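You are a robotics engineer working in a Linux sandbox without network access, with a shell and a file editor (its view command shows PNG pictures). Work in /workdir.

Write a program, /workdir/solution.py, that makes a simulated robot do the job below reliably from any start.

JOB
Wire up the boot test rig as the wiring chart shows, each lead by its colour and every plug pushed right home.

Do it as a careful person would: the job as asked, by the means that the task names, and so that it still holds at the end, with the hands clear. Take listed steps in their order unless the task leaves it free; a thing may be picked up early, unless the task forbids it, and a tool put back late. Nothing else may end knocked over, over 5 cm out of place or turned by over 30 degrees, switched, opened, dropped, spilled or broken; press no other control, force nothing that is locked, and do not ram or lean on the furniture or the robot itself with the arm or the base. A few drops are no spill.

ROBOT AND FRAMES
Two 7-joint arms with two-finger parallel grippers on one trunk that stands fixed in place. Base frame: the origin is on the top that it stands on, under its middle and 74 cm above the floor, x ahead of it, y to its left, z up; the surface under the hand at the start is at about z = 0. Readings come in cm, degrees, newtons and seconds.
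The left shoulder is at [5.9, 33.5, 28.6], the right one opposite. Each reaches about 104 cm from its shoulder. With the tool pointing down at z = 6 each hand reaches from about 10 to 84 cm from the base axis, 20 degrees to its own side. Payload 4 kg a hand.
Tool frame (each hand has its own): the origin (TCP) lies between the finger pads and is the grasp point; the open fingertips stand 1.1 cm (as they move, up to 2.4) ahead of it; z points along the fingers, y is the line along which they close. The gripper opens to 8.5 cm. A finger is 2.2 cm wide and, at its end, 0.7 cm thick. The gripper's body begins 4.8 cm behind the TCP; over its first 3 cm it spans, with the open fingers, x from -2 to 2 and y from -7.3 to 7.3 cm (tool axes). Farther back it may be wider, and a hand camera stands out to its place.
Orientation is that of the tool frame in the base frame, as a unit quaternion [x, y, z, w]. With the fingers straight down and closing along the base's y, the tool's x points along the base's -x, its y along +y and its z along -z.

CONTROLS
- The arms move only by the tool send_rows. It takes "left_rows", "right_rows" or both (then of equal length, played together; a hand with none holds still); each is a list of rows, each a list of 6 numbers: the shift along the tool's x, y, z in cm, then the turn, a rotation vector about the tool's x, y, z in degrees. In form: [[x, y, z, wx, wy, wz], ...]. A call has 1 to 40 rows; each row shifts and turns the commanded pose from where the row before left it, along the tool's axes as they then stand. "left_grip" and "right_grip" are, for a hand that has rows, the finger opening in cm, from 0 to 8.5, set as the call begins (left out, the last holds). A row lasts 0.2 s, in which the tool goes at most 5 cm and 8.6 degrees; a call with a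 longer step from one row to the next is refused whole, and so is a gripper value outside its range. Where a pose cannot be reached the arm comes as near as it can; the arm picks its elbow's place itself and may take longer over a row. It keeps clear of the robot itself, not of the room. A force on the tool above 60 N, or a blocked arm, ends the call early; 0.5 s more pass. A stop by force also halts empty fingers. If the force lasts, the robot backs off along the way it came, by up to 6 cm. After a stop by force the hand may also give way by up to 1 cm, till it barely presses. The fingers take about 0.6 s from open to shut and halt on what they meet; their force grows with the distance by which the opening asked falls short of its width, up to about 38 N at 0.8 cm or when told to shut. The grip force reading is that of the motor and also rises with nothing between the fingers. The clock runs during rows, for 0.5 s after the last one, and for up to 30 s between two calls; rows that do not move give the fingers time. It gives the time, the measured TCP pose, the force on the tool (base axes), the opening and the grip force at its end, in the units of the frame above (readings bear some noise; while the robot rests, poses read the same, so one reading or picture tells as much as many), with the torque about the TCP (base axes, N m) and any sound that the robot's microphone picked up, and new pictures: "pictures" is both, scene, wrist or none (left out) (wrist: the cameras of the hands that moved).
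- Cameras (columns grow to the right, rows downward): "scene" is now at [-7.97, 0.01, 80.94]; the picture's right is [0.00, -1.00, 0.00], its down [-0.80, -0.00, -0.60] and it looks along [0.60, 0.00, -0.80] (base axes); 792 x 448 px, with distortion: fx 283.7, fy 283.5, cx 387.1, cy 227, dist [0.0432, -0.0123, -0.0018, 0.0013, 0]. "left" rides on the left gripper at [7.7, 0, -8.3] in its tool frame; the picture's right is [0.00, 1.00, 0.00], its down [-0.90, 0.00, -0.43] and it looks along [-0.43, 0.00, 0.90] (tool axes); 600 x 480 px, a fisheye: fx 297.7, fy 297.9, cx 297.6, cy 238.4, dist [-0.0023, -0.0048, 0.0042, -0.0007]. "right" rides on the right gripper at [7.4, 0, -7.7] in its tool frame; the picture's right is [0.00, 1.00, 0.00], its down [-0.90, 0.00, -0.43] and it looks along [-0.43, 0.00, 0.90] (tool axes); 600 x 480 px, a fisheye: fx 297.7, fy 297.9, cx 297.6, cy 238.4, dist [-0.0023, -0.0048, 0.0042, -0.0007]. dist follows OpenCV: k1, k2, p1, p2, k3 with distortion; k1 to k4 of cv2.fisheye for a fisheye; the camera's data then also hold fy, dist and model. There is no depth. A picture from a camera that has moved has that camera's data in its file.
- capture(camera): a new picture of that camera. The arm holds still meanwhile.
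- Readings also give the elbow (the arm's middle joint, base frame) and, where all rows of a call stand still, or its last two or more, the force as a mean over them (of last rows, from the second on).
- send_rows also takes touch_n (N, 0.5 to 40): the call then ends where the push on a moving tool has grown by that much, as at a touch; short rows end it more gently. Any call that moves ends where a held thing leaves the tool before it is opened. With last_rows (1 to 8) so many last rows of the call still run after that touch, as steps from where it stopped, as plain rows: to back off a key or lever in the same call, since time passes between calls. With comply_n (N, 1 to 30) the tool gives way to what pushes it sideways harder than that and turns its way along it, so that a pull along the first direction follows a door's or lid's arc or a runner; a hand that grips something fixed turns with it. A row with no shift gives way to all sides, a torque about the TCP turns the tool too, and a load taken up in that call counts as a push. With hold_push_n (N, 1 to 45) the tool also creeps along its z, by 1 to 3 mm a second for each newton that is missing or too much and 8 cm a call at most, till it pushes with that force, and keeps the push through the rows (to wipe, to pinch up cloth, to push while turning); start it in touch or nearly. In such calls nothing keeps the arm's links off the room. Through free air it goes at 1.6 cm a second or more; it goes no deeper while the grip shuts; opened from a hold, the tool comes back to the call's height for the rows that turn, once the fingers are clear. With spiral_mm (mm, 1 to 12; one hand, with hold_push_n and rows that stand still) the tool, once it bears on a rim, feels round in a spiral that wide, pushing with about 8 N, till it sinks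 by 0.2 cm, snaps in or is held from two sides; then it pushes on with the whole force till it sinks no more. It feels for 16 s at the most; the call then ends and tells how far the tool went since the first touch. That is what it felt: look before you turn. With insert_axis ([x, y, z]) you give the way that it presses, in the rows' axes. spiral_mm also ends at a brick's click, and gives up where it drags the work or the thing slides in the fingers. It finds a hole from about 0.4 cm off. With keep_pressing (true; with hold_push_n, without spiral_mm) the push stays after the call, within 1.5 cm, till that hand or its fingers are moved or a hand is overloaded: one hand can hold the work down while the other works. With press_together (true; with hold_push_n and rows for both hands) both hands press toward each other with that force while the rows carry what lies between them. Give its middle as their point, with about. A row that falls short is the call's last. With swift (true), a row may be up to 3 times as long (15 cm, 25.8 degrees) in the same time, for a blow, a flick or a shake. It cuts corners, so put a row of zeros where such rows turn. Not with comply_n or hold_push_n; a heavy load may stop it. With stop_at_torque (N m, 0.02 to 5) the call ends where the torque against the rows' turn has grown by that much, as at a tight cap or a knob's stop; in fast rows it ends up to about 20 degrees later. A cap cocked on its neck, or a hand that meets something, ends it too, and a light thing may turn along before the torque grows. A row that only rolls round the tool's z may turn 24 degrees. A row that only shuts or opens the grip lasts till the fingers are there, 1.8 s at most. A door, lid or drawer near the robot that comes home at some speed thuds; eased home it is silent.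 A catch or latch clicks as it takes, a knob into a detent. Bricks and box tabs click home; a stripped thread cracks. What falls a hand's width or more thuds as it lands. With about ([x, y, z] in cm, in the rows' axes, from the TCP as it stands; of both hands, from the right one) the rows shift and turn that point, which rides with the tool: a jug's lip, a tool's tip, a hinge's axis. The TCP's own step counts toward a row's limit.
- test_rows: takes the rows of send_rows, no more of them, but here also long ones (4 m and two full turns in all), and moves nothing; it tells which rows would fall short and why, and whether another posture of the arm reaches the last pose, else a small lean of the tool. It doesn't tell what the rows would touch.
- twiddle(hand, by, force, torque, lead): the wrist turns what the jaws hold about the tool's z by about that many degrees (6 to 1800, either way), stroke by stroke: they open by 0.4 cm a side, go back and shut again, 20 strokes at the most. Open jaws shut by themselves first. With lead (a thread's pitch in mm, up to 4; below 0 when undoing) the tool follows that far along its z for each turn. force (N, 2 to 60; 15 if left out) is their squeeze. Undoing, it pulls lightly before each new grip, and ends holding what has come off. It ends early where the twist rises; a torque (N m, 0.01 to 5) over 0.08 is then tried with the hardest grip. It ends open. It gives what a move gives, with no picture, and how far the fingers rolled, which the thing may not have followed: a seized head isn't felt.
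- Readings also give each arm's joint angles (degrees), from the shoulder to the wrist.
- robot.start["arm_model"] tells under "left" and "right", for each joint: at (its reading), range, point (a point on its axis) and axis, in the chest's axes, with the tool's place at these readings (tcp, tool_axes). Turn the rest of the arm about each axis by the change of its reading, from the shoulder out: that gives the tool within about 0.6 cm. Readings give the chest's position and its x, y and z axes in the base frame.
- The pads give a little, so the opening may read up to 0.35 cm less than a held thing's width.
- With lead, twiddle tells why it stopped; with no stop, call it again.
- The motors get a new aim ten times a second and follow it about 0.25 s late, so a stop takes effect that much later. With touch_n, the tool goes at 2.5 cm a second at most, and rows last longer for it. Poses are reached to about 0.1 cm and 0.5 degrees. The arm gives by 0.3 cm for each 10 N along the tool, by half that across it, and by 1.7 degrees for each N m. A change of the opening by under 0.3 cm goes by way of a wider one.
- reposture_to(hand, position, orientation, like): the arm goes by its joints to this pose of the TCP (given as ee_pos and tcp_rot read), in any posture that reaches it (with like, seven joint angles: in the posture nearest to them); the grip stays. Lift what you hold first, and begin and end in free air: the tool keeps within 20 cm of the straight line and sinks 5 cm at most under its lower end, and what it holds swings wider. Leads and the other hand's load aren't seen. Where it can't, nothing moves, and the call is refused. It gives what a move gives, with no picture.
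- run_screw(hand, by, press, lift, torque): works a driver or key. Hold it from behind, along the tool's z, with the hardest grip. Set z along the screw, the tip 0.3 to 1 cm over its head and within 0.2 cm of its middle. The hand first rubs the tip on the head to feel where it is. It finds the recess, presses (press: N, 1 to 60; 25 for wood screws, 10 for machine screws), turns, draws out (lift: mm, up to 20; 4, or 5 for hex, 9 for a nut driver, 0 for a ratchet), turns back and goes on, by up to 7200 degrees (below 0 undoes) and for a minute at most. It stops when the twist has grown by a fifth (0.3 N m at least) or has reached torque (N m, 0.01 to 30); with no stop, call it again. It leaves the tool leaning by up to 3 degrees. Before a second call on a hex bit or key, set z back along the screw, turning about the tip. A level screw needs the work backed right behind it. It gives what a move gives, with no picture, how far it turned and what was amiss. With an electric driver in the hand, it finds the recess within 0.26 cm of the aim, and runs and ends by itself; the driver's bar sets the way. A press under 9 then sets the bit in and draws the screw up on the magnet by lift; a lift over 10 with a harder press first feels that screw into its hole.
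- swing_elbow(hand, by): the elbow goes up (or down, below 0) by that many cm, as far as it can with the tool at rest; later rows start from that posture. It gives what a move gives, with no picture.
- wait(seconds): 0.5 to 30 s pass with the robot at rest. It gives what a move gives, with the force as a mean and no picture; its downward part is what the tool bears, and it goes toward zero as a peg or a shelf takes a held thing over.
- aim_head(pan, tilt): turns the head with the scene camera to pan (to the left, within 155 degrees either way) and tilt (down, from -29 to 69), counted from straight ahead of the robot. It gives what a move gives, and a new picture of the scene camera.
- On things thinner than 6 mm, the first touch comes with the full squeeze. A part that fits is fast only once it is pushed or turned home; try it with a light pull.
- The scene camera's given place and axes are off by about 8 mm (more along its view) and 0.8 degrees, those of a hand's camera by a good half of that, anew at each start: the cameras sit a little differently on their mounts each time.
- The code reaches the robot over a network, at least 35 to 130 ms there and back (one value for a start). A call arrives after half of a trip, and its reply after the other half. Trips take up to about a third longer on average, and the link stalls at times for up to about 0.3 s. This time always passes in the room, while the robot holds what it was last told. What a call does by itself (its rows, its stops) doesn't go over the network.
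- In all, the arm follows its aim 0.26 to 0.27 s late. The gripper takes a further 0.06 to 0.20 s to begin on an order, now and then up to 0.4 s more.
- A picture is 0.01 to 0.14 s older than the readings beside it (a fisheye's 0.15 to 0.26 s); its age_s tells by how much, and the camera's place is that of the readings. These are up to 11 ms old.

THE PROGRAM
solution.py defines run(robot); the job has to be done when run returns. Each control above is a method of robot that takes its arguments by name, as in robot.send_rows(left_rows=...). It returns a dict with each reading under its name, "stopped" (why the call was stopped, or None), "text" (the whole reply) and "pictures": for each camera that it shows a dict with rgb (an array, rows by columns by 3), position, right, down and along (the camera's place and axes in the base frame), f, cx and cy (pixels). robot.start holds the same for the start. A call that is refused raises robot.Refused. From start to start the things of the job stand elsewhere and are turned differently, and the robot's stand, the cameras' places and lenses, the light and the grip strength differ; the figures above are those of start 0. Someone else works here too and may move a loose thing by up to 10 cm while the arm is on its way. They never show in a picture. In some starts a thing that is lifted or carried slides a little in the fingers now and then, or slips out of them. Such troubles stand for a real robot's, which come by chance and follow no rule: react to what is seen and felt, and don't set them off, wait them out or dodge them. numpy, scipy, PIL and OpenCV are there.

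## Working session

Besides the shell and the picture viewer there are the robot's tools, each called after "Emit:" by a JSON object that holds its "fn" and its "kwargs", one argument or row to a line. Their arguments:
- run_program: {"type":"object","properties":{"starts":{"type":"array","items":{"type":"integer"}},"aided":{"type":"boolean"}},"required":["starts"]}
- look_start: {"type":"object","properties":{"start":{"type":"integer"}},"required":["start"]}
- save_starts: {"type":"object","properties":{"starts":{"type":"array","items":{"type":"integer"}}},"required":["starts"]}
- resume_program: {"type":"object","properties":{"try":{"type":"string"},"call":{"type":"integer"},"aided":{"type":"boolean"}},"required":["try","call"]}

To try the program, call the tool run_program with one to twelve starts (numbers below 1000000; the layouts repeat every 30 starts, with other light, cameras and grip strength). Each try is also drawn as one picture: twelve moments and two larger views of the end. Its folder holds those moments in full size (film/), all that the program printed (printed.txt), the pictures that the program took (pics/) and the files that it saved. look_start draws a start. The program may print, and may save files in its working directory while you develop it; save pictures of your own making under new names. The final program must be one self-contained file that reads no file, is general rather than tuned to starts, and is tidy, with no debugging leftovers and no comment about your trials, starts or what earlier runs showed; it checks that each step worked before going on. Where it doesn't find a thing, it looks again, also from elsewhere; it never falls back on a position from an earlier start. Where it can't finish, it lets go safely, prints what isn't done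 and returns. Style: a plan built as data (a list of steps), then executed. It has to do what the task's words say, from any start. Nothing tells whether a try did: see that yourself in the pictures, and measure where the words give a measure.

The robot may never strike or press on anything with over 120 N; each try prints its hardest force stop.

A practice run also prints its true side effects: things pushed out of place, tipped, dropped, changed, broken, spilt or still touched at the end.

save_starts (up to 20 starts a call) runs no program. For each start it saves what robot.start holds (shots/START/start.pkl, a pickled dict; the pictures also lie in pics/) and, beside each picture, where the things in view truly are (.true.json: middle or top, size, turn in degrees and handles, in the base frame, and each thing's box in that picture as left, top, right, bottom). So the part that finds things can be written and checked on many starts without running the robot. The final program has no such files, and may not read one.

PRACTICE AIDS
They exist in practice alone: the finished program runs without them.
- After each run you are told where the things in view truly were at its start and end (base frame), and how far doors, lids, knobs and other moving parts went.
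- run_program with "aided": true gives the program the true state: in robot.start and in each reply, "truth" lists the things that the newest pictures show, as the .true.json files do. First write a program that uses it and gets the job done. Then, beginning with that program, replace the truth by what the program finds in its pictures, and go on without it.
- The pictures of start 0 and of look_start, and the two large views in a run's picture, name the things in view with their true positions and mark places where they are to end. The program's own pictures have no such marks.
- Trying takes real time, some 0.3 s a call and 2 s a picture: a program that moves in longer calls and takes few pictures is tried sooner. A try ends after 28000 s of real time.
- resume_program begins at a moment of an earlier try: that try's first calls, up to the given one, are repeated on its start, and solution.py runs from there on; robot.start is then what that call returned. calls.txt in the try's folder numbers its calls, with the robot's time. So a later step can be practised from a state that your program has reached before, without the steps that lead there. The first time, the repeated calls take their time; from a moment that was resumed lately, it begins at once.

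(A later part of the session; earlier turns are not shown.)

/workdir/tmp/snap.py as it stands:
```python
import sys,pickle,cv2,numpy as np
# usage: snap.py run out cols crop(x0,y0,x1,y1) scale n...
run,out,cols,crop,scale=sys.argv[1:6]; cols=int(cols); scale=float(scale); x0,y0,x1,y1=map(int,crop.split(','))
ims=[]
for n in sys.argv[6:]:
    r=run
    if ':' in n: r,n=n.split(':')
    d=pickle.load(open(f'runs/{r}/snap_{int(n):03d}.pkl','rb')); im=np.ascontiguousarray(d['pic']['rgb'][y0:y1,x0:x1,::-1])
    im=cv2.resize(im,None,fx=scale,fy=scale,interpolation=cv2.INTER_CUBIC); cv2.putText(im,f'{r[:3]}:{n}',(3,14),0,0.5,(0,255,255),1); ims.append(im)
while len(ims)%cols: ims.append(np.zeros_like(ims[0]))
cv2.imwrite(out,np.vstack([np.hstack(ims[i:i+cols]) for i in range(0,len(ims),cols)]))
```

Emit:
{"fn": "run_program", "kwargs": {
  "starts": [31,34,35,39,41,42,43,49,50,55,57,70],
  "aided": true
}}

```text
start 31: the program ran to its end; ended at 470 s after 246 calls; force stops 0; side effects: none; picture: runs/017_start31/film.png
truly, at the start (base frame, cm): black lead middle [23.2, 22.0, 0.2]; black banana plug middle [29.0, 31.5, 0.6], turned -55.0 degrees; black banana plug middle [34.1, 24.1, 0.6], turned -55.0 degrees; red lead middle [28.5, 9.6, 0.2]; red banana plug middle [39.6, 8.4, 0.6], turned -120.0 degrees; red banana plug middle [35.1, 0.6, 0.6], turned -120.0 degrees; blue lead middle [27.5, -9.2, 0.2]; blue slim usb plug middle [38.2, -8.8, 0.4], turned -113.0 degrees; blue wide usb plug middle [34.8, -17.1, 0.5], turned -113.0 degrees; white lead middle [20.7, -32.7, 0.2]; white slim usb plug middle [26.7, -23.8, 0.4], turned -59.0 degrees; white wide usb plug middle [31.5, -31.4, 0.5], turned -59.0 degrees
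truly, at the end (base frame, cm): black lead middle [34.7, 13.4, 2.8]; black banana plug middle [44.0, 21.9, 5.0], turned -90.0 degrees; black banana plug middle [44.0, 5.0, 5.0], turned -90.0 degrees; red lead middle [34.7, 8.9, 2.6]; red banana plug middle [44.0, 17.1, 5.0], turned -90.0 degrees; red banana plug middle [44.0, 0.5, 5.0], turned -90.0 degrees; blue lead middle [34.2, -11.1, 3.0]; blue slim usb plug middle [43.5, -5.5, 5.0], turned -90.0 degrees; blue wide usb plug middle [43.6, -16.6, 5.1], turned -90.0 degrees; white lead middle [34.3, -27.5, 3.0]; white slim usb plug middle [43.5, -21.4, 5.0], turned -90.0 degrees; white wide usb plug middle [43.6, -33.5, 5.1], turned -90.0 degrees
Plug white into meter IN: its plug lay out of reach
Plug white into meter IN: its plug lay out of reach
All eight plugs are home.

start 34: the program ran to its end; ended at 365 s after 210 calls; force stops 0; side effects: none; picture: runs/017_start34/film.png
truly, at the start (base frame, cm): black lead middle [29.1, 29.1, 0.2]; black banana plug middle [40.0, 26.8, 0.6], turned -126.0 degrees; black banana plug middle [34.7, 19.5, 0.6], turned -126.0 degrees; red lead middle [30.0, 10.2, 0.2]; red banana plug middle [41.1, 10.5, 0.6], turned -112.0 degrees; red banana plug middle [37.7, 2.1, 0.6], turned -112.0 degrees; blue lead middle [26.1, -4.4, 0.2]; blue slim usb plug middle [36.6, -2.4, 0.4], turned -104.0 degrees; blue wide usb plug middle [34.5, -11.1, 0.5], turned -104.0 degrees; white lead middle [25.6, -27.8, 0.2]; white slim usb plug middle [36.1, -25.7, 0.4], turned -104.0 degrees; white wide usb plug middle [34.1, -34.5, 0.5], turned -104.0 degrees
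truly, at the end (base frame, cm): black lead middle [34.7, 13.4, 2.8]; black banana plug middle [44.0, 21.9, 5.0], turned -90.0 degrees; black banana plug middle [44.0, 5.0, 5.0], turned -90.0 degrees; red lead middle [34.8, 8.9, 2.6]; red banana plug middle [44.0, 17.1, 5.0], turned -90.0 degrees; red banana plug middle [44.0, 0.5, 5.0], turned -90.0 degrees; blue lead middle [34.2, -11.1, 3.1]; blue slim usb plug middle [43.5, -5.5, 5.1], turned -90.0 degrees; blue wide usb plug middle [43.6, -16.6, 5.1], turned -90.0 degrees; white lead middle [34.3, -27.5, 3.1]; white slim usb plug middle [43.5, -21.4, 5.1], turned -90.0 degrees; white wide usb plug middle [43.6, -33.5, 5.1], turned -90.0 degrees
All eight plugs are home.

start 35: the program ran to its end; ended at 377 s after 203 calls; force stops 0; side effects: none; picture: runs/017_start35/film.png
truly, at the start (base frame, cm): black lead middle [21.9, 26.3, 0.2]; black banana plug middle [31.4, 32.2, 0.6], turned -82.0 degrees; black banana plug middle [32.6, 23.3, 0.6], turned -82.0 degrees; red lead middle [27.3, 5.3, 0.2]; red banana plug middle [38.0, 5.7, 0.6], turned -107.0 degrees; red banana plug middle [35.3, -2.9, 0.6], turned -107.0 degrees; blue lead middle [19.7, -9.8, 0.2]; blue slim usb plug middle [26.5, -1.4, 0.4], turned -64.0 degrees; blue wide usb plug middle [30.5, -9.5, 0.5], turned -64.0 degrees; white lead middle [28.6, -34.7, 0.2]; white slim usb plug middle [38.2, -30.0, 0.4], turned -89.0 degrees; white wide usb plug middle [38.6, -39.0, 0.5], turned -89.0 degrees
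truly, at the end (base frame, cm): black lead middle [34.7, 13.4, 2.8]; black banana plug middle [44.0, 21.9, 5.0], turned -90.0 degrees; black banana plug middle [44.0, 5.0, 5.0], turned -90.0 degrees; red lead middle [34.8, 9.4, 2.7]; red banana plug middle [44.0, 17.1, 5.0], turned -90.0 degrees; red banana plug middle [44.0, 0.5, 5.0], turned -90.0 degrees; blue lead middle [34.3, -11.1, 2.9]; blue slim usb plug middle [43.5, -5.5, 5.1], turned -90.0 degrees; blue wide usb plug middle [43.6, -16.6, 5.0], turned -90.0 degrees; white lead middle [34.3, -27.5, 2.9]; white slim usb plug middle [43.5, -21.4, 5.0], turned -90.0 degrees; white wide usb plug middle [43.6, -33.5, 5.1], turned -90.0 degrees
All eight plugs are home.

start 39: the program ran to its end; ended at 376 s after 214 calls; force stops 0; side effects: none; picture: runs/017_start39/film.png
truly, at the start (base frame, cm): black lead middle [24.4, 20.1, 0.2]; black banana plug middle [35.4, 22.0, 0.6], turned -105.0 degrees; black banana plug middle [33.2, 13.2, 0.6], turned -105.0 degrees; red lead middle [16.2, 6.7, 0.2]; red banana plug middle [24.9, 13.7, 0.6], turned -75.0 degrees; red banana plug middle [27.2, 5.0, 0.6], turned -75.0 degrees; blue lead middle [20.0, -4.3, 0.2]; blue slim usb plug middle [30.6, -5.7, 0.4], turned -123.0 degrees; blue wide usb plug middle [25.8, -13.4, 0.5], turned -123.0 degrees; white lead middle [18.1, -25.2, 0.2]; white slim usb plug middle [26.8, -19.0, 0.4], turned -79.0 degrees; white wide usb plug middle [28.6, -27.8, 0.5], turned -79.0 degrees
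truly, at the end (base frame, cm): black lead middle [32.5, 20.8, 8.5]; black banana plug middle [39.0, 26.9, 5.0], turned -90.0 degrees; black banana plug middle [39.0, 10.0, 5.0], turned -91.0 degrees; red lead middle [29.7, 13.9, 2.7]; red banana plug middle [39.0, 22.1, 5.0], turned -90.0 degrees; red banana plug middle [39.0, 5.5, 5.0], turned -90.0 degrees; blue lead middle [29.2, -6.1, 3.1]; blue slim usb plug middle [38.5, -0.5, 5.0], turned -90.0 degrees; blue wide usb plug middle [38.6, -11.6, 5.1], turned -90.0 degrees; white lead middle [29.3, -22.5, 3.1]; white slim usb plug middle [38.5, -16.4, 5.0], turned -90.0 degrees; white wide usb plug middle [38.6, -28.5, 5.1], turned -90.0 degrees
All eight plugs are home.

start 41: the program ran to its end; ended at 464 s after 245 calls; force stops 0; side effects: none; picture: runs/017_start41/film.png
truly, at the start (base frame, cm): black lead middle [26.2, 13.5, 0.2]; black banana plug middle [32.4, 22.2, 0.6], turned -55.0 degrees; black banana plug middle [37.6, 14.9, 0.6], turned -55.0 degrees; red lead middle [24.3, 0.1, 0.2]; red banana plug middle [30.8, 9.2, 0.6], turned -59.0 degrees; red banana plug middle [35.4, 1.4, 0.6], turned -59.0 degrees; blue lead middle [24.1, -17.5, 0.2]; blue slim usb plug middle [34.4, -14.4, 0.4], turned -98.0 degrees; blue wide usb plug middle [33.2, -23.3, 0.5], turned -98.0 degrees; white lead middle [23.1, -39.7, 0.2]; white slim usb plug middle [28.5, -30.4, 0.4], turned -55.0 degrees; white wide usb plug middle [33.7, -37.7, 0.5], turned -55.0 degrees
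truly, at the end (base frame, cm): black lead middle [34.8, 8.9, 2.6]; black banana plug middle [44.0, 16.9, 5.0], turned -90.0 degrees; black banana plug middle [44.0, 0.0, 5.0], turned -90.0 degrees; red lead middle [34.8, 3.3, 2.5]; red banana plug middle [44.0, 12.1, 5.0], turned -90.0 degrees; red banana plug middle [44.0, -4.5, 5.0], turned -90.0 degrees; blue lead middle [34.3, -16.1, 2.9]; blue slim usb plug middle [43.5, -10.5, 5.0], turned -90.0 degrees; blue wide usb plug middle [43.6, -21.6, 5.1], turned -90.0 degrees; white lead middle [34.2, -32.5, 3.2]; white slim usb plug middle [43.5, -26.4, 5.0], turned -90.0 degrees; white wide usb plug middle [43.6, -38.5, 5.1], turned -90.0 degrees
Plug red into supply +: something lay in the fingers' way
Plug white into meter IN: its plug lay out of reach
All eight plugs are home.

start 42: the program ran to its end; ended at 367 s after 204 calls; force stops 0; side effects: none; picture: runs/017_start42/film.png
truly, at the start (base frame, cm): black lead middle [26.7, 25.5, 0.2]; black banana plug middle [37.0, 29.8, 0.6], turned -91.0 degrees; black banana plug middle [36.8, 20.8, 0.6], turned -91.0 degrees; red lead middle [27.4, 8.9, 0.2]; red banana plug middle [35.7, 16.3, 0.6], turned -72.0 degrees; red banana plug middle [38.5, 7.7, 0.6], turned -72.0 degrees; blue lead middle [29.4, -11.7, 0.2]; blue slim usb plug middle [39.8, -9.4, 0.4], turned -103.0 degrees; blue wide usb plug middle [38.0, -18.3, 0.5], turned -103.0 degrees; white lead middle [21.8, -34.5, 0.2]; white slim usb plug middle [30.4, -28.1, 0.4], turned -78.0 degrees; white wide usb plug middle [32.4, -36.9, 0.5], turned -78.0 degrees
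truly, at the end (base frame, cm): black lead middle [34.7, 13.4, 2.8]; black banana plug middle [44.0, 21.9, 5.0], turned -90.0 degrees; black banana plug middle [44.0, 5.0, 5.0], turned -90.0 degrees; red lead middle [34.7, 8.8, 2.7]; red banana plug middle [44.0, 17.1, 5.0], turned -90.0 degrees; red banana plug middle [44.0, 0.5, 5.0], turned -90.0 degrees; blue lead middle [34.2, -11.1, 3.1]; blue slim usb plug middle [43.5, -5.5, 5.0], turned -90.0 degrees; blue wide usb plug middle [43.6, -16.6, 5.1], turned -90.0 degrees; white lead middle [34.3, -27.5, 3.1]; white slim usb plug middle [43.5, -21.4, 5.0], turned -90.0 degrees; white wide usb plug middle [43.6, -33.5, 5.1], turned -90.0 degrees
All eight plugs are home.

start 43: the program ran to its end; ended at 383 s after 218 calls; force stops 0; side effects: none; picture: runs/017_start43/film.png
truly, at the start (base frame, cm): black lead middle [21.1, 31.0, 0.2]; black banana plug middle [32.1, 32.5, 0.6], turned -106.0 degrees; black banana plug middle [29.6, 23.8, 0.6], turned -106.0 degrees; red lead middle [29.3, 13.9, 0.2]; red banana plug middle [37.8, 21.2, 0.6], turned -73.0 degrees; red banana plug middle [40.4, 12.6, 0.6], turned -73.0 degrees; blue lead middle [23.2, -6.7, 0.2]; blue slim usb plug middle [32.6, -1.6, 0.4], turned -86.0 degrees; blue wide usb plug middle [33.4, -10.5, 0.5], turned -86.0 degrees; white lead middle [15.9, -18.3, 0.2]; white slim usb plug middle [25.3, -13.3, 0.4], turned -87.0 degrees; white wide usb plug middle [25.9, -22.3, 0.5], turned -87.0 degrees
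truly, at the end (base frame, cm): black lead middle [34.7, 18.3, 2.8]; black banana plug middle [44.0, 26.9, 5.0], turned -90.0 degrees; black banana plug middle [44.0, 10.0, 5.0], turned -90.0 degrees; red lead middle [34.7, 13.8, 2.7]; red banana plug middle [44.0, 22.1, 5.0], turned -90.0 degrees; red banana plug middle [44.0, 5.5, 5.0], turned -90.0 degrees; blue lead middle [34.2, -6.1, 3.1]; blue slim usb plug middle [43.5, -0.5, 5.0], turned -90.0 degrees; blue wide usb plug middle [43.6, -11.6, 5.1], turned -90.0 degrees; white lead middle [34.3, -22.5, 3.0]; white slim usb plug middle [43.5, -16.4, 5.1], turned -90.0 degrees; white wide usb plug middle [43.6, -28.5, 5.0], turned -90.0 degrees
All eight plugs are home.

start 49: the program ran to its end; ended at 421 s after 233 calls; force stops 0; side effects: none; picture: runs/017_start49/film.png
truly, at the start (base frame, cm): black lead middle [26.7, 31.4, 0.2]; black banana plug middle [37.7, 29.6, 0.6], turned -123.0 degrees; black banana plug middle [32.7, 22.0, 0.6], turned -123.0 degrees; red lead middle [25.4, 8.7, 0.2]; red banana plug middle [34.5, 15.1, 0.6], turned -78.0 degrees; red banana plug middle [36.3, 6.3, 0.6], turned -78.0 degrees; blue lead middle [17.8, -4.7, 0.2]; blue slim usb plug middle [28.5, -5.3, 0.4], turned -118.0 degrees; blue wide usb plug middle [24.4, -13.3, 0.5], turned -118.0 degrees; white lead middle [24.9, -28.2, 0.2]; white slim usb plug middle [35.3, -25.9, 0.4], turned -102.0 degrees; white wide usb plug middle [33.5, -34.7, 0.5], turned -102.0 degrees
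truly, at the end (base frame, cm): black lead middle [29.8, 8.2, 2.7]; black banana plug middle [39.0, 16.9, 5.0], turned -90.0 degrees; black banana plug middle [39.0, 0.0, 5.0], turned -90.0 degrees; red lead middle [29.7, 3.7, 2.6]; red banana plug middle [39.0, 12.1, 5.0], turned -90.0 degrees; red banana plug middle [39.0, -4.5, 5.0], turned -90.0 degrees; blue lead middle [29.2, -16.1, 3.1]; blue slim usb plug middle [38.5, -10.5, 5.1], turned -90.0 degrees; blue wide usb plug middle [38.6, -21.6, 5.1], turned -90.0 degrees; white lead middle [29.2, -32.5, 3.2]; white slim usb plug middle [38.5, -26.4, 5.1], turned -90.0 degrees; white wide usb plug middle [38.6, -38.5, 5.1], turned -90.0 degrees
Plug black into supply -: its plug lay out of reach
All eight plugs are home.

start 50: the program ran to its end; ended at 375 s after 205 calls; force stops 0; side effects: none; picture: runs/017_start50/film.png
truly, at the start (base frame, cm): black lead middle [25.6, 27.3, 0.2]; black banana plug middle [35.6, 32.3, 0.6], turned -87.0 degrees; black banana plug middle [36.0, 23.3, 0.6], turned -87.0 degrees; red lead middle [28.2, 15.3, 0.2]; red banana plug middle [39.2, 16.7, 0.6], turned -107.0 degrees; red banana plug middle [36.7, 8.1, 0.6], turned -107.0 degrees; blue lead middle [26.3, -6.7, 0.2]; blue slim usb plug middle [36.7, -9.0, 0.4], turned -127.0 degrees; blue wide usb plug middle [31.4, -16.2, 0.5], turned -127.0 degrees; white lead middle [21.9, -24.9, 0.2]; white slim usb plug middle [32.1, -21.6, 0.4], turned -97.0 degrees; white wide usb plug middle [31.1, -30.6, 0.5], turned -97.0 degrees
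truly, at the end (base frame, cm): black lead middle [34.7, 13.4, 2.8]; black banana plug middle [44.0, 21.9, 5.0], turned -90.0 degrees; black banana plug middle [44.0, 5.0, 5.0], turned -90.0 degrees; red lead middle [34.7, 8.7, 2.7]; red banana plug middle [44.0, 17.1, 5.0], turned -90.0 degrees; red banana plug middle [44.0, 0.5, 5.0], turned -90.0 degrees; blue lead middle [34.2, -11.0, 3.0]; blue slim usb plug middle [43.5, -5.5, 5.0], turned -91.0 degrees; blue wide usb plug middle [43.6, -16.6, 5.1], turned -90.0 degrees; white lead middle [34.2, -27.5, 3.2]; white slim usb plug middle [43.5, -21.4, 5.1], turned -90.0 degrees; white wide usb plug middle [43.6, -33.5, 5.1], turned -90.0 degrees
All eight plugs are home.

start 55: the program ran to its end; ended at 376 s after 207 calls; force stops 0; side effects: none; picture: runs/017_start55/film.png
truly, at the start (base frame, cm): black lead middle [18.0, 14.9, 0.2]; black banana plug middle [26.9, 21.5, 0.6], turned -77.0 degrees; black banana plug middle [28.9, 12.8, 0.6], turned -77.0 degrees; red lead middle [23.8, -0.4, 0.2]; red banana plug middle [34.9, -0.3, 0.6], turned -113.0 degrees; red banana plug middle [31.3, -8.6, 0.6], turned -113.0 degrees; blue lead middle [28.7, -17.5, 0.2]; blue slim usb plug middle [39.4, -18.0, 0.4], turned -118.0 degrees; blue wide usb plug middle [35.3, -26.1, 0.5], turned -118.0 degrees; white lead middle [24.3, -33.7, 0.2]; white slim usb plug middle [35.0, -32.8, 0.4], turned -110.0 degrees; white wide usb plug middle [32.1, -41.3, 0.5], turned -110.0 degrees
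truly, at the end (base frame, cm): black lead middle [34.7, 8.4, 2.8]; black banana plug middle [44.0, 16.9, 5.0], turned -90.0 degrees; black banana plug middle [44.0, 0.0, 5.0], turned -90.0 degrees; red lead middle [34.7, 3.9, 2.6]; red banana plug middle [44.0, 12.1, 5.0], turned -90.0 degrees; red banana plug middle [44.0, -4.5, 5.0], turned -90.0 degrees; blue lead middle [34.2, -16.1, 3.0]; blue slim usb plug middle [43.5, -10.5, 5.0], turned -90.0 degrees; blue wide usb plug middle [43.6, -21.6, 5.1], turned -90.0 degrees; white lead middle [34.3, -32.5, 3.1]; white slim usb plug middle [43.5, -26.4, 5.0], turned -90.0 degrees; white wide usb plug middle [43.6, -38.5, 5.1], turned -90.0 degrees
All eight plugs are home.

start 57: the program ran to its end; ended at 429 s after 233 calls; force stops 0; side effects: none; picture: runs/017_start57/film.png
truly, at the start (base frame, cm): black lead middle [13.7, 21.1, 0.2]; black banana plug middle [24.1, 25.3, 0.6], turned -92.0 degrees; black banana plug middle [23.8, 16.3, 0.6], turned -92.0 degrees; red lead middle [24.4, 1.0, 0.2]; red banana plug middle [34.0, 6.6, 0.6], turned -83.0 degrees; red banana plug middle [35.1, -2.3, 0.6], turned -83.0 degrees; blue lead middle [16.6, -14.0, 0.2]; blue slim usb plug middle [23.8, -6.0, 0.4], turned -67.0 degrees; blue wide usb plug middle [27.4, -14.3, 0.5], turned -67.0 degrees; white lead middle [18.3, -27.5, 0.2]; white slim usb plug middle [29.0, -28.5, 0.4], turned -120.0 degrees; white wide usb plug middle [24.6, -36.4, 0.5], turned -120.0 degrees
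truly, at the end (base frame, cm): black lead middle [29.7, 13.4, 2.8]; black banana plug middle [39.0, 21.9, 5.0], turned -90.0 degrees; black banana plug middle [39.0, 5.0, 5.0], turned -90.0 degrees; red lead middle [29.7, 8.9, 2.7]; red banana plug middle [39.0, 17.1, 5.0], turned -90.0 degrees; red banana plug middle [39.0, 0.5, 5.0], turned -90.0 degrees; blue lead middle [29.2, -11.1, 3.1]; blue slim usb plug middle [38.5, -5.5, 5.1], turned -90.0 degrees; blue wide usb plug middle [38.6, -16.6, 5.1], turned -90.0 degrees; white lead middle [29.3, -27.4, 2.9]; white slim usb plug middle [38.5, -21.5, 5.0], turned -89.0 degrees; white wide usb plug middle [38.6, -33.5, 5.1], turned -90.0 degrees
Plug white into charger 5V: its plug lay out of reach
All eight plugs are home.

start 70: the program ran to its end; ended at 830 s after 396 calls; force stops 0; side effects: none; picture: runs/017_start70/film.png
truly, at the start (base frame, cm): black lead middle [21.0, 36.8, 0.2]; black banana plug middle [31.7, 40.2, 0.6], turned -96.0 degrees; black banana plug middle [30.7, 31.3, 0.6], turned -96.0 degrees; red lead middle [15.0, 12.6, 0.3]; red banana plug middle [23.1, 20.6, 0.6], turned -69.0 degrees; red banana plug middle [26.0, 12.2, 0.6], turned -68.0 degrees; blue lead middle [17.0, 4.4, 0.3]; blue slim usb plug middle [27.8, 5.2, 0.4], turned -108.0 degrees; blue wide usb plug middle [24.6, -3.2, 0.5], turned -112.0 degrees; white lead middle [16.0, -16.5, 0.2]; white slim usb plug middle [26.6, -18.3, 0.4], turned -125.0 degrees; white wide usb plug middle [21.5, -25.8, 0.5], turned -125.0 degrees
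truly, at the end (base frame, cm): black lead middle [24.9, 24.0, 2.5]; black banana plug middle [34.0, 31.9, 5.0], turned -90.0 degrees; black banana plug middle [34.0, 15.0, 5.0], turned -90.0 degrees; red lead middle [24.8, 17.8, 2.6]; red banana plug middle [34.0, 27.1, 5.0], turned -90.0 degrees; red banana plug middle [34.0, 10.5, 5.0], turned -90.0 degrees; blue lead middle [24.2, -1.0, 2.8]; blue slim usb plug middle [33.5, 4.5, 5.1], turned -90.0 degrees; blue wide usb plug middle [33.6, -6.6, 5.0], turned -91.0 degrees; white lead middle [24.3, -17.4, 3.0]; white slim usb plug middle [33.5, -11.4, 5.0], turned -90.0 degrees; white wide usb plug middle [33.6, -23.5, 5.1], turned -92.0 degrees
Plug red into supply +: its plug lay out of reach
Plug black into tester -: its plug lay out of reach
Plug black into supply -: its plug lay out of reach
Plug black into supply -: its plug lay out of reach
Plug blue into tester USB: its plug didn't snap in and stopped 0.2 cm short
Plug blue into tester USB: its plug didn't snap in and stopped 0.2 cm short
Plug white into charger 5V: its plug lay out of reach
All eight plugs are home.
```

```bash
cd /workdir; n=$(grep -n "connect tester USB" runs/017_start70/log.txt | head -1 | cut -d: -f1); sed -n "$n,+125p" runs/017_start70/log.txt | cut -c1-250 | sed 's/TEXT time.*//'
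```

```text
   > connect tester USB 
   > overview 4.710923267928742 
      .  456.7 r n5 [33.88  4.63 16.87] yaw 0 w 2.63 F [0.2 0.7 0.1] q [ 20  48 -47  79  16  76 116]
      .  457.5 r n1 [33.89  4.61 16.85] yaw 0 w 2.63 F [0.5 1.3 0.6] q [ 20  48 -47  80  16  76 116] SNAP 28
   > loose_plugs blue 
     plug tester USB slim [26.34 15.92  0.4 ] 38 score 0.99 true slim err [ 0.03  0.01 -0.3 ] -5.6 tilt 82
      .  461.1 r n9 [24.79 14.66 11.5 ] yaw 39 w 2.31 F [ 0.7 -0.7  0. ] q [ 44  43 -44  95  44  53 113]
      .  461.9 r n1 [24.79 14.66 11.5 ] yaw 39 w 2.31 F [-0.3 -0.8  0.3] q [ 44  43 -44  95  44  53 113] SNAP 29
   > take 1.3 
      .  463.6 r n5 [24.8  14.56  3.83] yaw 42 w 2.31 F [ 0.  -1.3 -1.7] q [ 47  50 -38 100  52  43 109]
      .  465.0 r n4 [24.93 14.53  3.03] yaw 42 w 2.31 F [-0.7  0.2  0. ] q [ 47  50 -38 100  53  42 108]
      .  466.0 r n1 [24.93 14.53  3.02] yaw 42 w 1.61 F [-0.7  0.   0.2] q [ 47  50 -38 100  53  42 108]
      .  468.0 r n7 [24.88 14.55  2.55] yaw 42 w 1.61 F [-0.9 -0.2  0.4] q [ 47  51 -37 100  53  41 108] STOP stopped in row 7 (right hand): the force on the tool changed by as muc
      .  469.0 r n1 [24.9  14.55  2.55] yaw 42 w 1.34 F [0.2 0.3 0.6] q [ 47  51 -37 100  53  41 108]
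     took True aim [24.87 14.57  2.49]
      .  478.2 r n14 [31.66  4.51  7.13] yaw 0 w 1.34 F [-0.1 -0.3 -0.1] q [ 39  40 -31 107  42  42  84]
   > push_home tester USB 
      .  495.8 r n2 [32.85  4.47  7.44] yaw -1 w 1.34 F [-5.3  2.5 -1.4] q [ 30  42 -37 104  36  43  94] 
   > give_back tester USB 
      .  497.5 r n5 [30.79  4.27  7.45] yaw -1 w 1.34 F [ 0.2 -0.3 -1. ] q [ 32  41 -37 106  36  42  90]
      .  502.8 r n7 [24.87 14.56  7.41] yaw 43 w 1.34 F [ 0.1 -0.2 -0.4] q [ 44  47 -43  98  49  48 112]
      .  505.1 r n5 [24.82 14.56  3.36] yaw 42 w 1.34 F [ 1.   0.2 -0.4] q [ 46  51 -39 100  53  43 108]
      .  507.1 r n5 [24.82 14.55  2.54] yaw 42 w 1.34 F [-0.8  0.2  0.1] q [ 47  51 -38 100  54  42 107] STOP stopped in row 5 (right hand): the force on the tool changed by as muc
      .  508.3 r n1 [24.82 14.55  2.53] yaw 42 w 2.37 F [0.  0.1 0.4] q [ 47  51 -38 100  54  42 107]
      .  510.0 r n5 [24.18 14.42 10.58] yaw 43 w 2.37 F [-0.3  0.3  0.2] q [ 43  44 -45  98  46  51 114]
Plug blue into tester USB: its plug didn't snap in and stopped 0.2 cm short
   > steady 
      .  511.4 r n1 [24.16 14.41 10.57] yaw 43 w 2.57 F [-0.8 -0.3  0.2] q [ 43  44 -45  98  46  51 114]
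      .  512.2 r n1 [24.15 14.46 11.5 ] yaw 43 w 2.57 F [-0.1  0.   0. ] q [ 43  43 -46  97  46  52 114]
   > connect tester USB 
   > overview 15.467647302397358 
   > park right
      .  515.4 r n9 [41.99  0.26 40.08] yaw 43 w 2.98 F [ 1.   0.6 -0.1] q [  9  28 -61  66  28  91 159]
      .  522.0 l n11 [34.03 15.56 17.01] yaw 0 w 2.62 F [0.6 0.8 0.8] q [  4  29 -29 104   4  68 146]
      .  523.6 l n1 [33.9  15.56 17.  ] yaw 0 w 2.62 F [-0.6  1.   0. ] q [  4  29 -29 104   4  67 146] SNAP 30
   > loose_plugs blue 
     plug tester USB slim [25.85 16.03  0.4 ] 45 score 0.99 true slim err [-0.09  0.19 -0.3 ] -3.0 tilt 82
   > plug_in blue slim 
     in socket blue None
   > park left
      .  525.9 l n7 [41.98 15.71 39.95] yaw -0 w 3.02 F [ 0.4 -0.6  0. ] q [  6  28 -28  59   3 113 148]
      .  532.9 r n19 [24.22 14.23 11.57] yaw 45 w 2.28 F [-0.3  1.1 -1. ] q [ 48  40 -36  98  37  48 124]
      .  534.5 r n1 [24.04 14.38 11.64] yaw 45 w 2.28 F [-1.  -0.2  0.3] q [ 48  40 -36  97  37  48 124] SNAP 31
   > take 1.3 
      .  536.2 r n5 [24.57 14.59  3.74] yaw 46 w 2.28 F [-0.5 -0.3 -0.7] q [ 51  47 -31 100  44  38 120]
      .  537.7 r n4 [24.7  14.73  2.93] yaw 46 w 2.28 F [-0.3  0.3  0. ] q [ 52  48 -30 100  45  37 118]
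      .  538.7 r n1 [24.7  14.73  2.93] yaw 46 w 1.61 F [-0.1  0.2 -0.4] q [ 52  48 -30 100  45  37 118]
      .  540.5 r n6 [24.67 14.78  2.56] yaw 46 w 1.61 F [ 0.8 -0.3  0.6] q [ 52  48 -30 100  45  37 118] STOP stopped in row 6 (right hand): the force on the tool changed by as muc
      .  541.7 r n1 [24.64 14.81  2.56] yaw 46 w 1.33 F [-0.1 -0.2 -0.1] q [ 52  48 -30 100  45  37 118]
     took True aim [24.63 14.7   2.49]
      .  551.1 r n14 [31.75  4.59  7.06] yaw -0 w 1.33 F [-0.6  0.3  0.2] q [ 46  38 -22 107  34  38  90]
      .  551.9 r n1 [31.76  4.46  7.16] yaw -0 w 1.33 F [ 0.2  0.1 -1. ] q [ 45  38 -22 107  34  38  90]
   > push_home tester USB 
      .  569.3 r n2 [33.02  4.48  7.49] yaw -1 w 1.33 F [-2.8 -0.3  1.6] q [ 32  42 -31 101  26  44 103] STOP stopped in row 2 (right hand): it sank and bears again, or is held fro 
   > give_back tester USB 
      .  571.0 r n5 [30.61  4.52  7.45] yaw -1 w 1.33 F [ 0.3 -0.4  0.1] q [ 34  40 -31 104  26  42 100]
      .  576.3 r n7 [24.65 14.81  7.45] yaw 46 w 1.33 F [-0.3  0.2 -1.3] q [ 48  45 -37  98  44  44 120]
      .  578.7 r n5 [24.64 14.78  3.25] yaw 46 w 1.33 F [ 0.1  0.1 -0.6] q [ 50  49 -33 100  48  39 116]
      .  580.1 r n4 [24.65 14.77  2.57] yaw 46 w 1.33 F [ 1.  -0.3  2.9] q [ 50  49 -32 100  48  38 115]
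      .  581.1 r n1 [24.69 14.76  2.54] yaw 46 w 2.27 F [ 2.2 -0.4  2.1] q [ 50  49 -32 100  48  38 115]
      .  582.7 r n5 [24.   14.75 10.55] yaw 46 w 2.27 F [ 1.2 -0.2  0.2] q [ 47  42 -38  97  40  48 122]
Plug blue into tester USB: its plug didn't snap in and stopped 0.2 cm short
   > steady 
      .  584.1 r n1 [24.   14.76 10.53] yaw 46 w 2.58 F [-0.8  0.   0.1] q [ 47  42 -38  97  40  48 122]
      .  584.9 r n1 [24.04 14.74 11.47] yaw 46 w 2.58 F [-0.8  0.3  0.1] q [ 47  41 -39  97  40  49 123]
   > connect tester USB 
   > overview 9.72183143835959 
      .  587.6 r n10 [33.95  9.79 17.03] yaw -0 w 2.58 F [-0.1  0.5  0.2] q [ 29  50 -39  70  12  79 117]
      .  588.4 r n1 [33.94  9.78 17.  ] yaw 0 w 2.58 F [ 0.4 -0.9 -0.2] q [ 29  50 -39  70  12  79 117] SNAP 32
   > loose_plugs blue 
     plug tester USB slim [25.77 16.19  0.4 ] 46 score 0.99 true slim err [ 0.04  0.13 -0.3 ] -3.4 tilt 82
   > plug_in blue slim 
     in socket blue None
      .  591.4 r n10 [24.12 14.64 11.54] yaw 46 w 2.27 F [ 0.  -0.2  0.4] q [ 47  41 -39  97  39  49 123]
      .  592.2 r n1 [24.18 14.59 11.53] yaw 46 w 2.27 F [ 0.3 -0.7 -0.5] q [ 47  41 -39  97  39  49 123] SNAP 33
   > take 1.3 
      .  594.0 r n5 [24.52 14.71  3.78] yaw 48 w 2.27 F [ 1.5 -0.2 -0.6] q [ 50  48 -33 100  47  39 118]
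      .  595.4 r n4 [24.57 14.65  2.92] yaw 48 w 2.27 F [ 0.3 -0.6  0.3] q [ 50  49 -33 100  47  38 119]
      .  596.4 r n1 [24.56 14.63  2.95] yaw 48 w 1.59 F [-0.4  0.4 -0.7] q [ 50  49 -33 101  48  37 118]
      .  598.2 r n6 [24.48 14.64  2.54] yaw 48 w 1.59 F [-1.5  0.1  1.7] q [ 50  49 -32 100  48  38 118] STOP stopped in row 6 (right hand): the force on the tool changed by as muc
      .  599.2 r n1 [24.58 14.65  2.56] yaw 48 w 1.32 F [0.5 0.3 1.1] q [ 50  49 -32 100  48  38 118]
     took True aim [24.49 14.69  2.49]
      .  608.6 r n14 [31.61  4.5   7.21] yaw -0 w 1.32 F [-0.7  0.4 -0.3] q [ 44  38 -24 107  36  39  88]
      .  609.4 r n1 [31.71  4.49  7.09] yaw -0 w 1.32 F [-0.7 -0.4 -1.3] q [ 44  38 -24 107  36  39  88]
   > push_home tester USB 
      .  627.0 r n2 [33.06  4.23  7.48] yaw -0 w 1.32 F [-9.6  2.7  1. ] q [ 29  41 -34 105  28  39 102] 
      .  628.1 r n12 [33.04  4.22  7.47] yaw -0 w 1.32 F [-0.3  2.1 -0.6] q [ 29  40 -34 106  29  38 102] STOP stopped in row 2 (right hand): the force on the tool changed by as muc
      .  629.1 r n1 [33.04  4.01  7.49] yaw -1 w 2.29 F [-0.4  0.1  0. ] q [ 30  40 -33 106  29  38 101]
      .  630.7 r n5 [32.42  4.06 15.53] yaw -1 w 2.29 F [-0.5  0.2 -0.4] q [ 26  33 -39 102  23  50 105]
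   > connect meter IN 
   > overview -16.815667087269635 
      .  632.6 r n6 [ 34.04 -16.95  16.9 ] yaw 0 w 2.58 F [ 0.4 -0.6  0.9] q [ -9  33 -45 104  12  68 139]
      .  633.5 r n1 [ 34.05 -16.92  16.86] yaw 0 w 2.58 F [ 0.   0.1 -0.2] q [ -8  34 -45 104  12  69 138] SNAP 34
   > loose_plugs white 
     plug charger 5V wide [ 22.59 -26.51   0.45] -35 score 0.98 true wide err [-0.03  0.04 -0.05] 0.2 tilt 90
     plug meter IN slim [ 27.76 -19.13   0.4 ] -35 score 0.97 true slim err [-0.   -0.02  0.  ] 0.3 tilt 90
   > park right
      .  635.9 r n7 [ 41.97 -16.79  40.06] yaw 0 w 3.02 F [ 1.   0.  -0.2] q [ -4  32 -47  59  10 114 141]
      .  642.9 l n20 [ 25.94 -17.8   11.45] yaw -35 w 2.32 F [ 0.8  0.1 -1.2] q [ 51  44 -36  88  38  54 115]
      .  643.7 l n1 [ 25.99 -17.76  11.48] yaw -35 w 2.32 F [ 0.1 -0.9  0.1] q [ 50  44 -36  88  38  53 115] SNAP 35
   > take 1.3 
      .  645.6 l n5 [ 25.91 -17.98   3.82] yaw -35 w 2.32 F [-0.1  0.1  0.4] q [ 53  51 -31  92  43  44 110]
      .  647.0 l n4 [ 25.96 -17.88   2.89] yaw -35 w 2.32 F [-0.6  0.4 -0.5] q [ 53  51 -30  92  44  43 109]
      .  648.0 l n1 [ 25.93 -17.89   2.9 ] yaw -35 w 1.66 F [-0.7 -0.1 -0.5] q [ 53  52 -31  92  44  43 110]
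      .  649.8 l n6 [ 25.95 -17.89   2.54] yaw -35 w 1.66 F [0.  0.3 0.9] q [ 53  52 -30  92  44  43 109] STOP stopped in row 5 (left hand): the force on the tool changed by as much
      .  651.0 l n1 [ 25.96 -17.89   2.55] yaw -35 w 1.29 F [-0.1  0.1  0.5] q [ 53  52 -30  92  44  43 109]
     took True aim [ 25.95 -17.89   2.49]
      .  658.8 l n12 [ 31.69 -11.35   7.14] yaw -0 w 1.29 F [0.5 0.6 0. ] q [ 48  44 -25  95  35  46  89]
   > push_home meter IN 
      .  662.8 l n2 [ 32.91 -11.43   7.31] yaw -1 w 1.33 F [-1.7  0.3  0.1] q [ 44  46 -28  90  32  51  95] STOP stopped in row 2 (left hand): it sank and bears again, or is held from HEARD snap 
      .  664.4 l n12 [ 32.9  -11.43   7.3 ] yaw -1 w 1.33 F [0.6 0.4 0.6] q [ 44  46 -28  90  32  51  95] STOP stopped in row 5 (left hand): the force on the tool changed by as much
      .  665.6 l n1 [ 32.91 -11.43   7.3 ] yaw -1 w 2.26 F [-0.2 -0.1  0. ] q [ 44  46 -29  90  31  51  96]
      .  667.3 l n5 [ 32.29 -11.39  15.29] yaw -1 w 2.26 F [0.4 0.  0. ] q [ 42  40 -33  86  27  61  99]
   > connect charger 5V 
   > overview -25.599375317673378 
   > park left
      .  669.5 l n7 [41.96 -0.03 40.06] yaw -1 w 3.01 F [0.6 0.  0.4] q [ 24  27 -37  60  19  97 125]
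      .  674.7 r n10 [ 33.9  -25.43  17.05] yaw -6 w 2.62 F [-0.7 -0.4  0.7] q [ -8  24 -23 110   2  66 158]
      .  675.5 r n1 [ 33.91 -25.44  17.05] yaw -6 w 2.62 F [0.2 0.4 0.4] q [ -8  24 -23 110   2  66 158] SNAP 36
   > loose_plugs white 
     plug charger 5V wide [ 22.55 -26.59   0.45] -43 score 0.97 true wide err [-0.1  -0.07 -0.05] 0.3 tilt 90
   > shift charger 5V by_cable=False 
   > park right
      .  683.6 r n7 [ 42.16 -25.49  39.88] yaw -6 w 2.98 F [0.6 0.  0.7] q [ -7  24 -24  65   2 111 158]
      .  689.6 l n20 [ 21.74 -25.69  16.5 ] yaw -43 w 3.01 F [ 0.5 -0.7  0.7] q [ 63  65 -37  32  23 101 140]
   > take 1.6 
```

View /workdir/runs/017_start39/film.png

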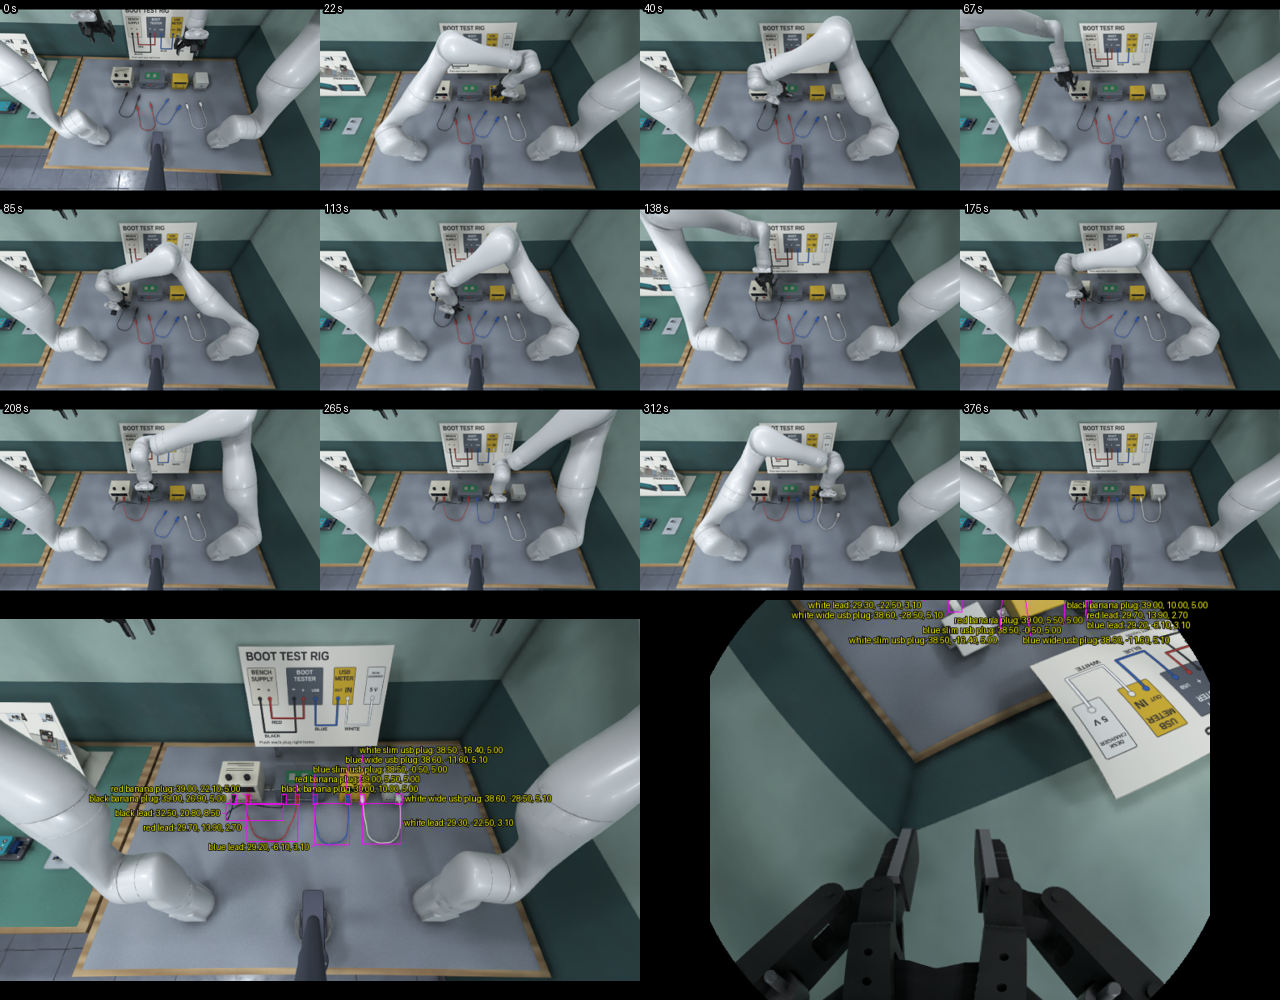

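```bash
cd /workdir; grep -n -A1 "push_home tester USB" runs/017_start70/log.txt | sed 's/TEXT time.*//' | cut -c1-400; grep -n -i "spiral" runs/017_start70/calls.txt | cut -c1-500 | sed -n 5,10p; grep -v '^      \.' runs/017_start39/log.txt | grep -A3 -e 'connect supply -' -e 'connect tester -' -e order -A6| cut -c1-150 | head -40;  grep -v '^      \.' runs/016_start47/printed.txt | grep -e 'connect supply -' -e 'connect tester -' -e order -A6| cut -c1-150 | head -40; python tmp/snap.py 017_start70 tmp/a.png 3 0,0,600,480 1 28 29 31 017_start39:14 017_start39:16 017_start39:17
```

```text
332:   > push_home tester USB 
333-      .  495.8 r n2 [32.85  4.47  7.44] yaw -1 w 1.34 F [-5.3  2.5 -1.4] q [ 30  42 -37 104  36  43  94] 
--
368:   > push_home tester USB 
369-      .  569.3 r n2 [33.02  4.48  7.49] yaw -1 w 1.33 F [-2.8 -0.3  1.6] q [ 32  42 -31 101  26  44 103] STOP stopped in row 2 (right hand): it sank and bears again, or is held fro 
--
400:   > push_home tester USB 
401-      .  627.0 r n2 [33.06  4.23  7.48] yaw -0 w 1.32 F [-9.6  2.7  1. ] q [ 29  41 -34 105  28  39 102] 
--
543:   > push_home tester USB 
544-      .  805.2 l n2 [32.87  4.6   6.9 ] yaw -1 w 1.29 F [-1.6 -1.3  0.5] q [ 30  33 -26 120  36  30  98] STOP stopped in row 2 (left hand): it sank and bears again, or is held from HEARD snap 
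   > socket_order 
     order ['supply -', 'tester -', 'supply +', 'tester +', 'tester USB', 'meter OUT', 'meter IN', 'charger 5V']
   > connect supply - 
   > overview 23.317295426005646 
   > loose_plugs black 
     plug supply - banana [36.34 21.76  0.6 ] -15 score 0.98 true banana err [-0.03  0.01  0.  ] 0.0 tilt 90
     plug tester - banana [34.06 13.06  0.6 ] -16 score 0.92 true banana err [-0.13  0.09  0.  ] -1.1 tilt 90
   > park left
   > take 1.2 
--
   > connect tester - 
   > overview 12.153054202107624 
   > loose_plugs black 
     plug tester - banana [34.16 12.8   0.6 ] -19 score 0.98 true banana err [0.   0.02 0.  ] -0.1 tilt 90
   > take 1.2 
     took True aim [32.16 13.54  2.49]
   > push_home tester - 
--
   > socket_order 
     order []
   > socket_order 
     order []
   > park right
All eight plugs are home.
   > socket_order 
     order ['tester -', 'supply -', 'supply +', 'tester +', 'charger 5V', 'meter IN', 'meter OUT', 'tester USB']
   > connect tester - 
   > overview 14.17977789953154 
   > loose_plugs black 
     plug tester - banana [26.2  18.07  0.6 ] 37 score 0.94 true banana err [-0.08 -0.09  0.  ] 0.6 tilt 90
     plug supply - banana [20.98 25.37  0.6 ] 38 score 0.87 true banana err [-0.01 -0.14  0.  ] 1.7 tilt 90
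   > park left
   > take 1.2 
--
   > connect supply - 
   > overview 24.327793006726907 
   > park right
   > loose_plugs black 
     plug supply - banana [20.63 25.76  0.6 ] 67 score 0.85 true banana err [-0.03 -0.03  0.  ] 2.3 tilt 90
   > park left
   > take 1.2 
--
   > socket_order 
     order []
   > socket_order 
     order []
   > park right
All eight plugs are home.
```

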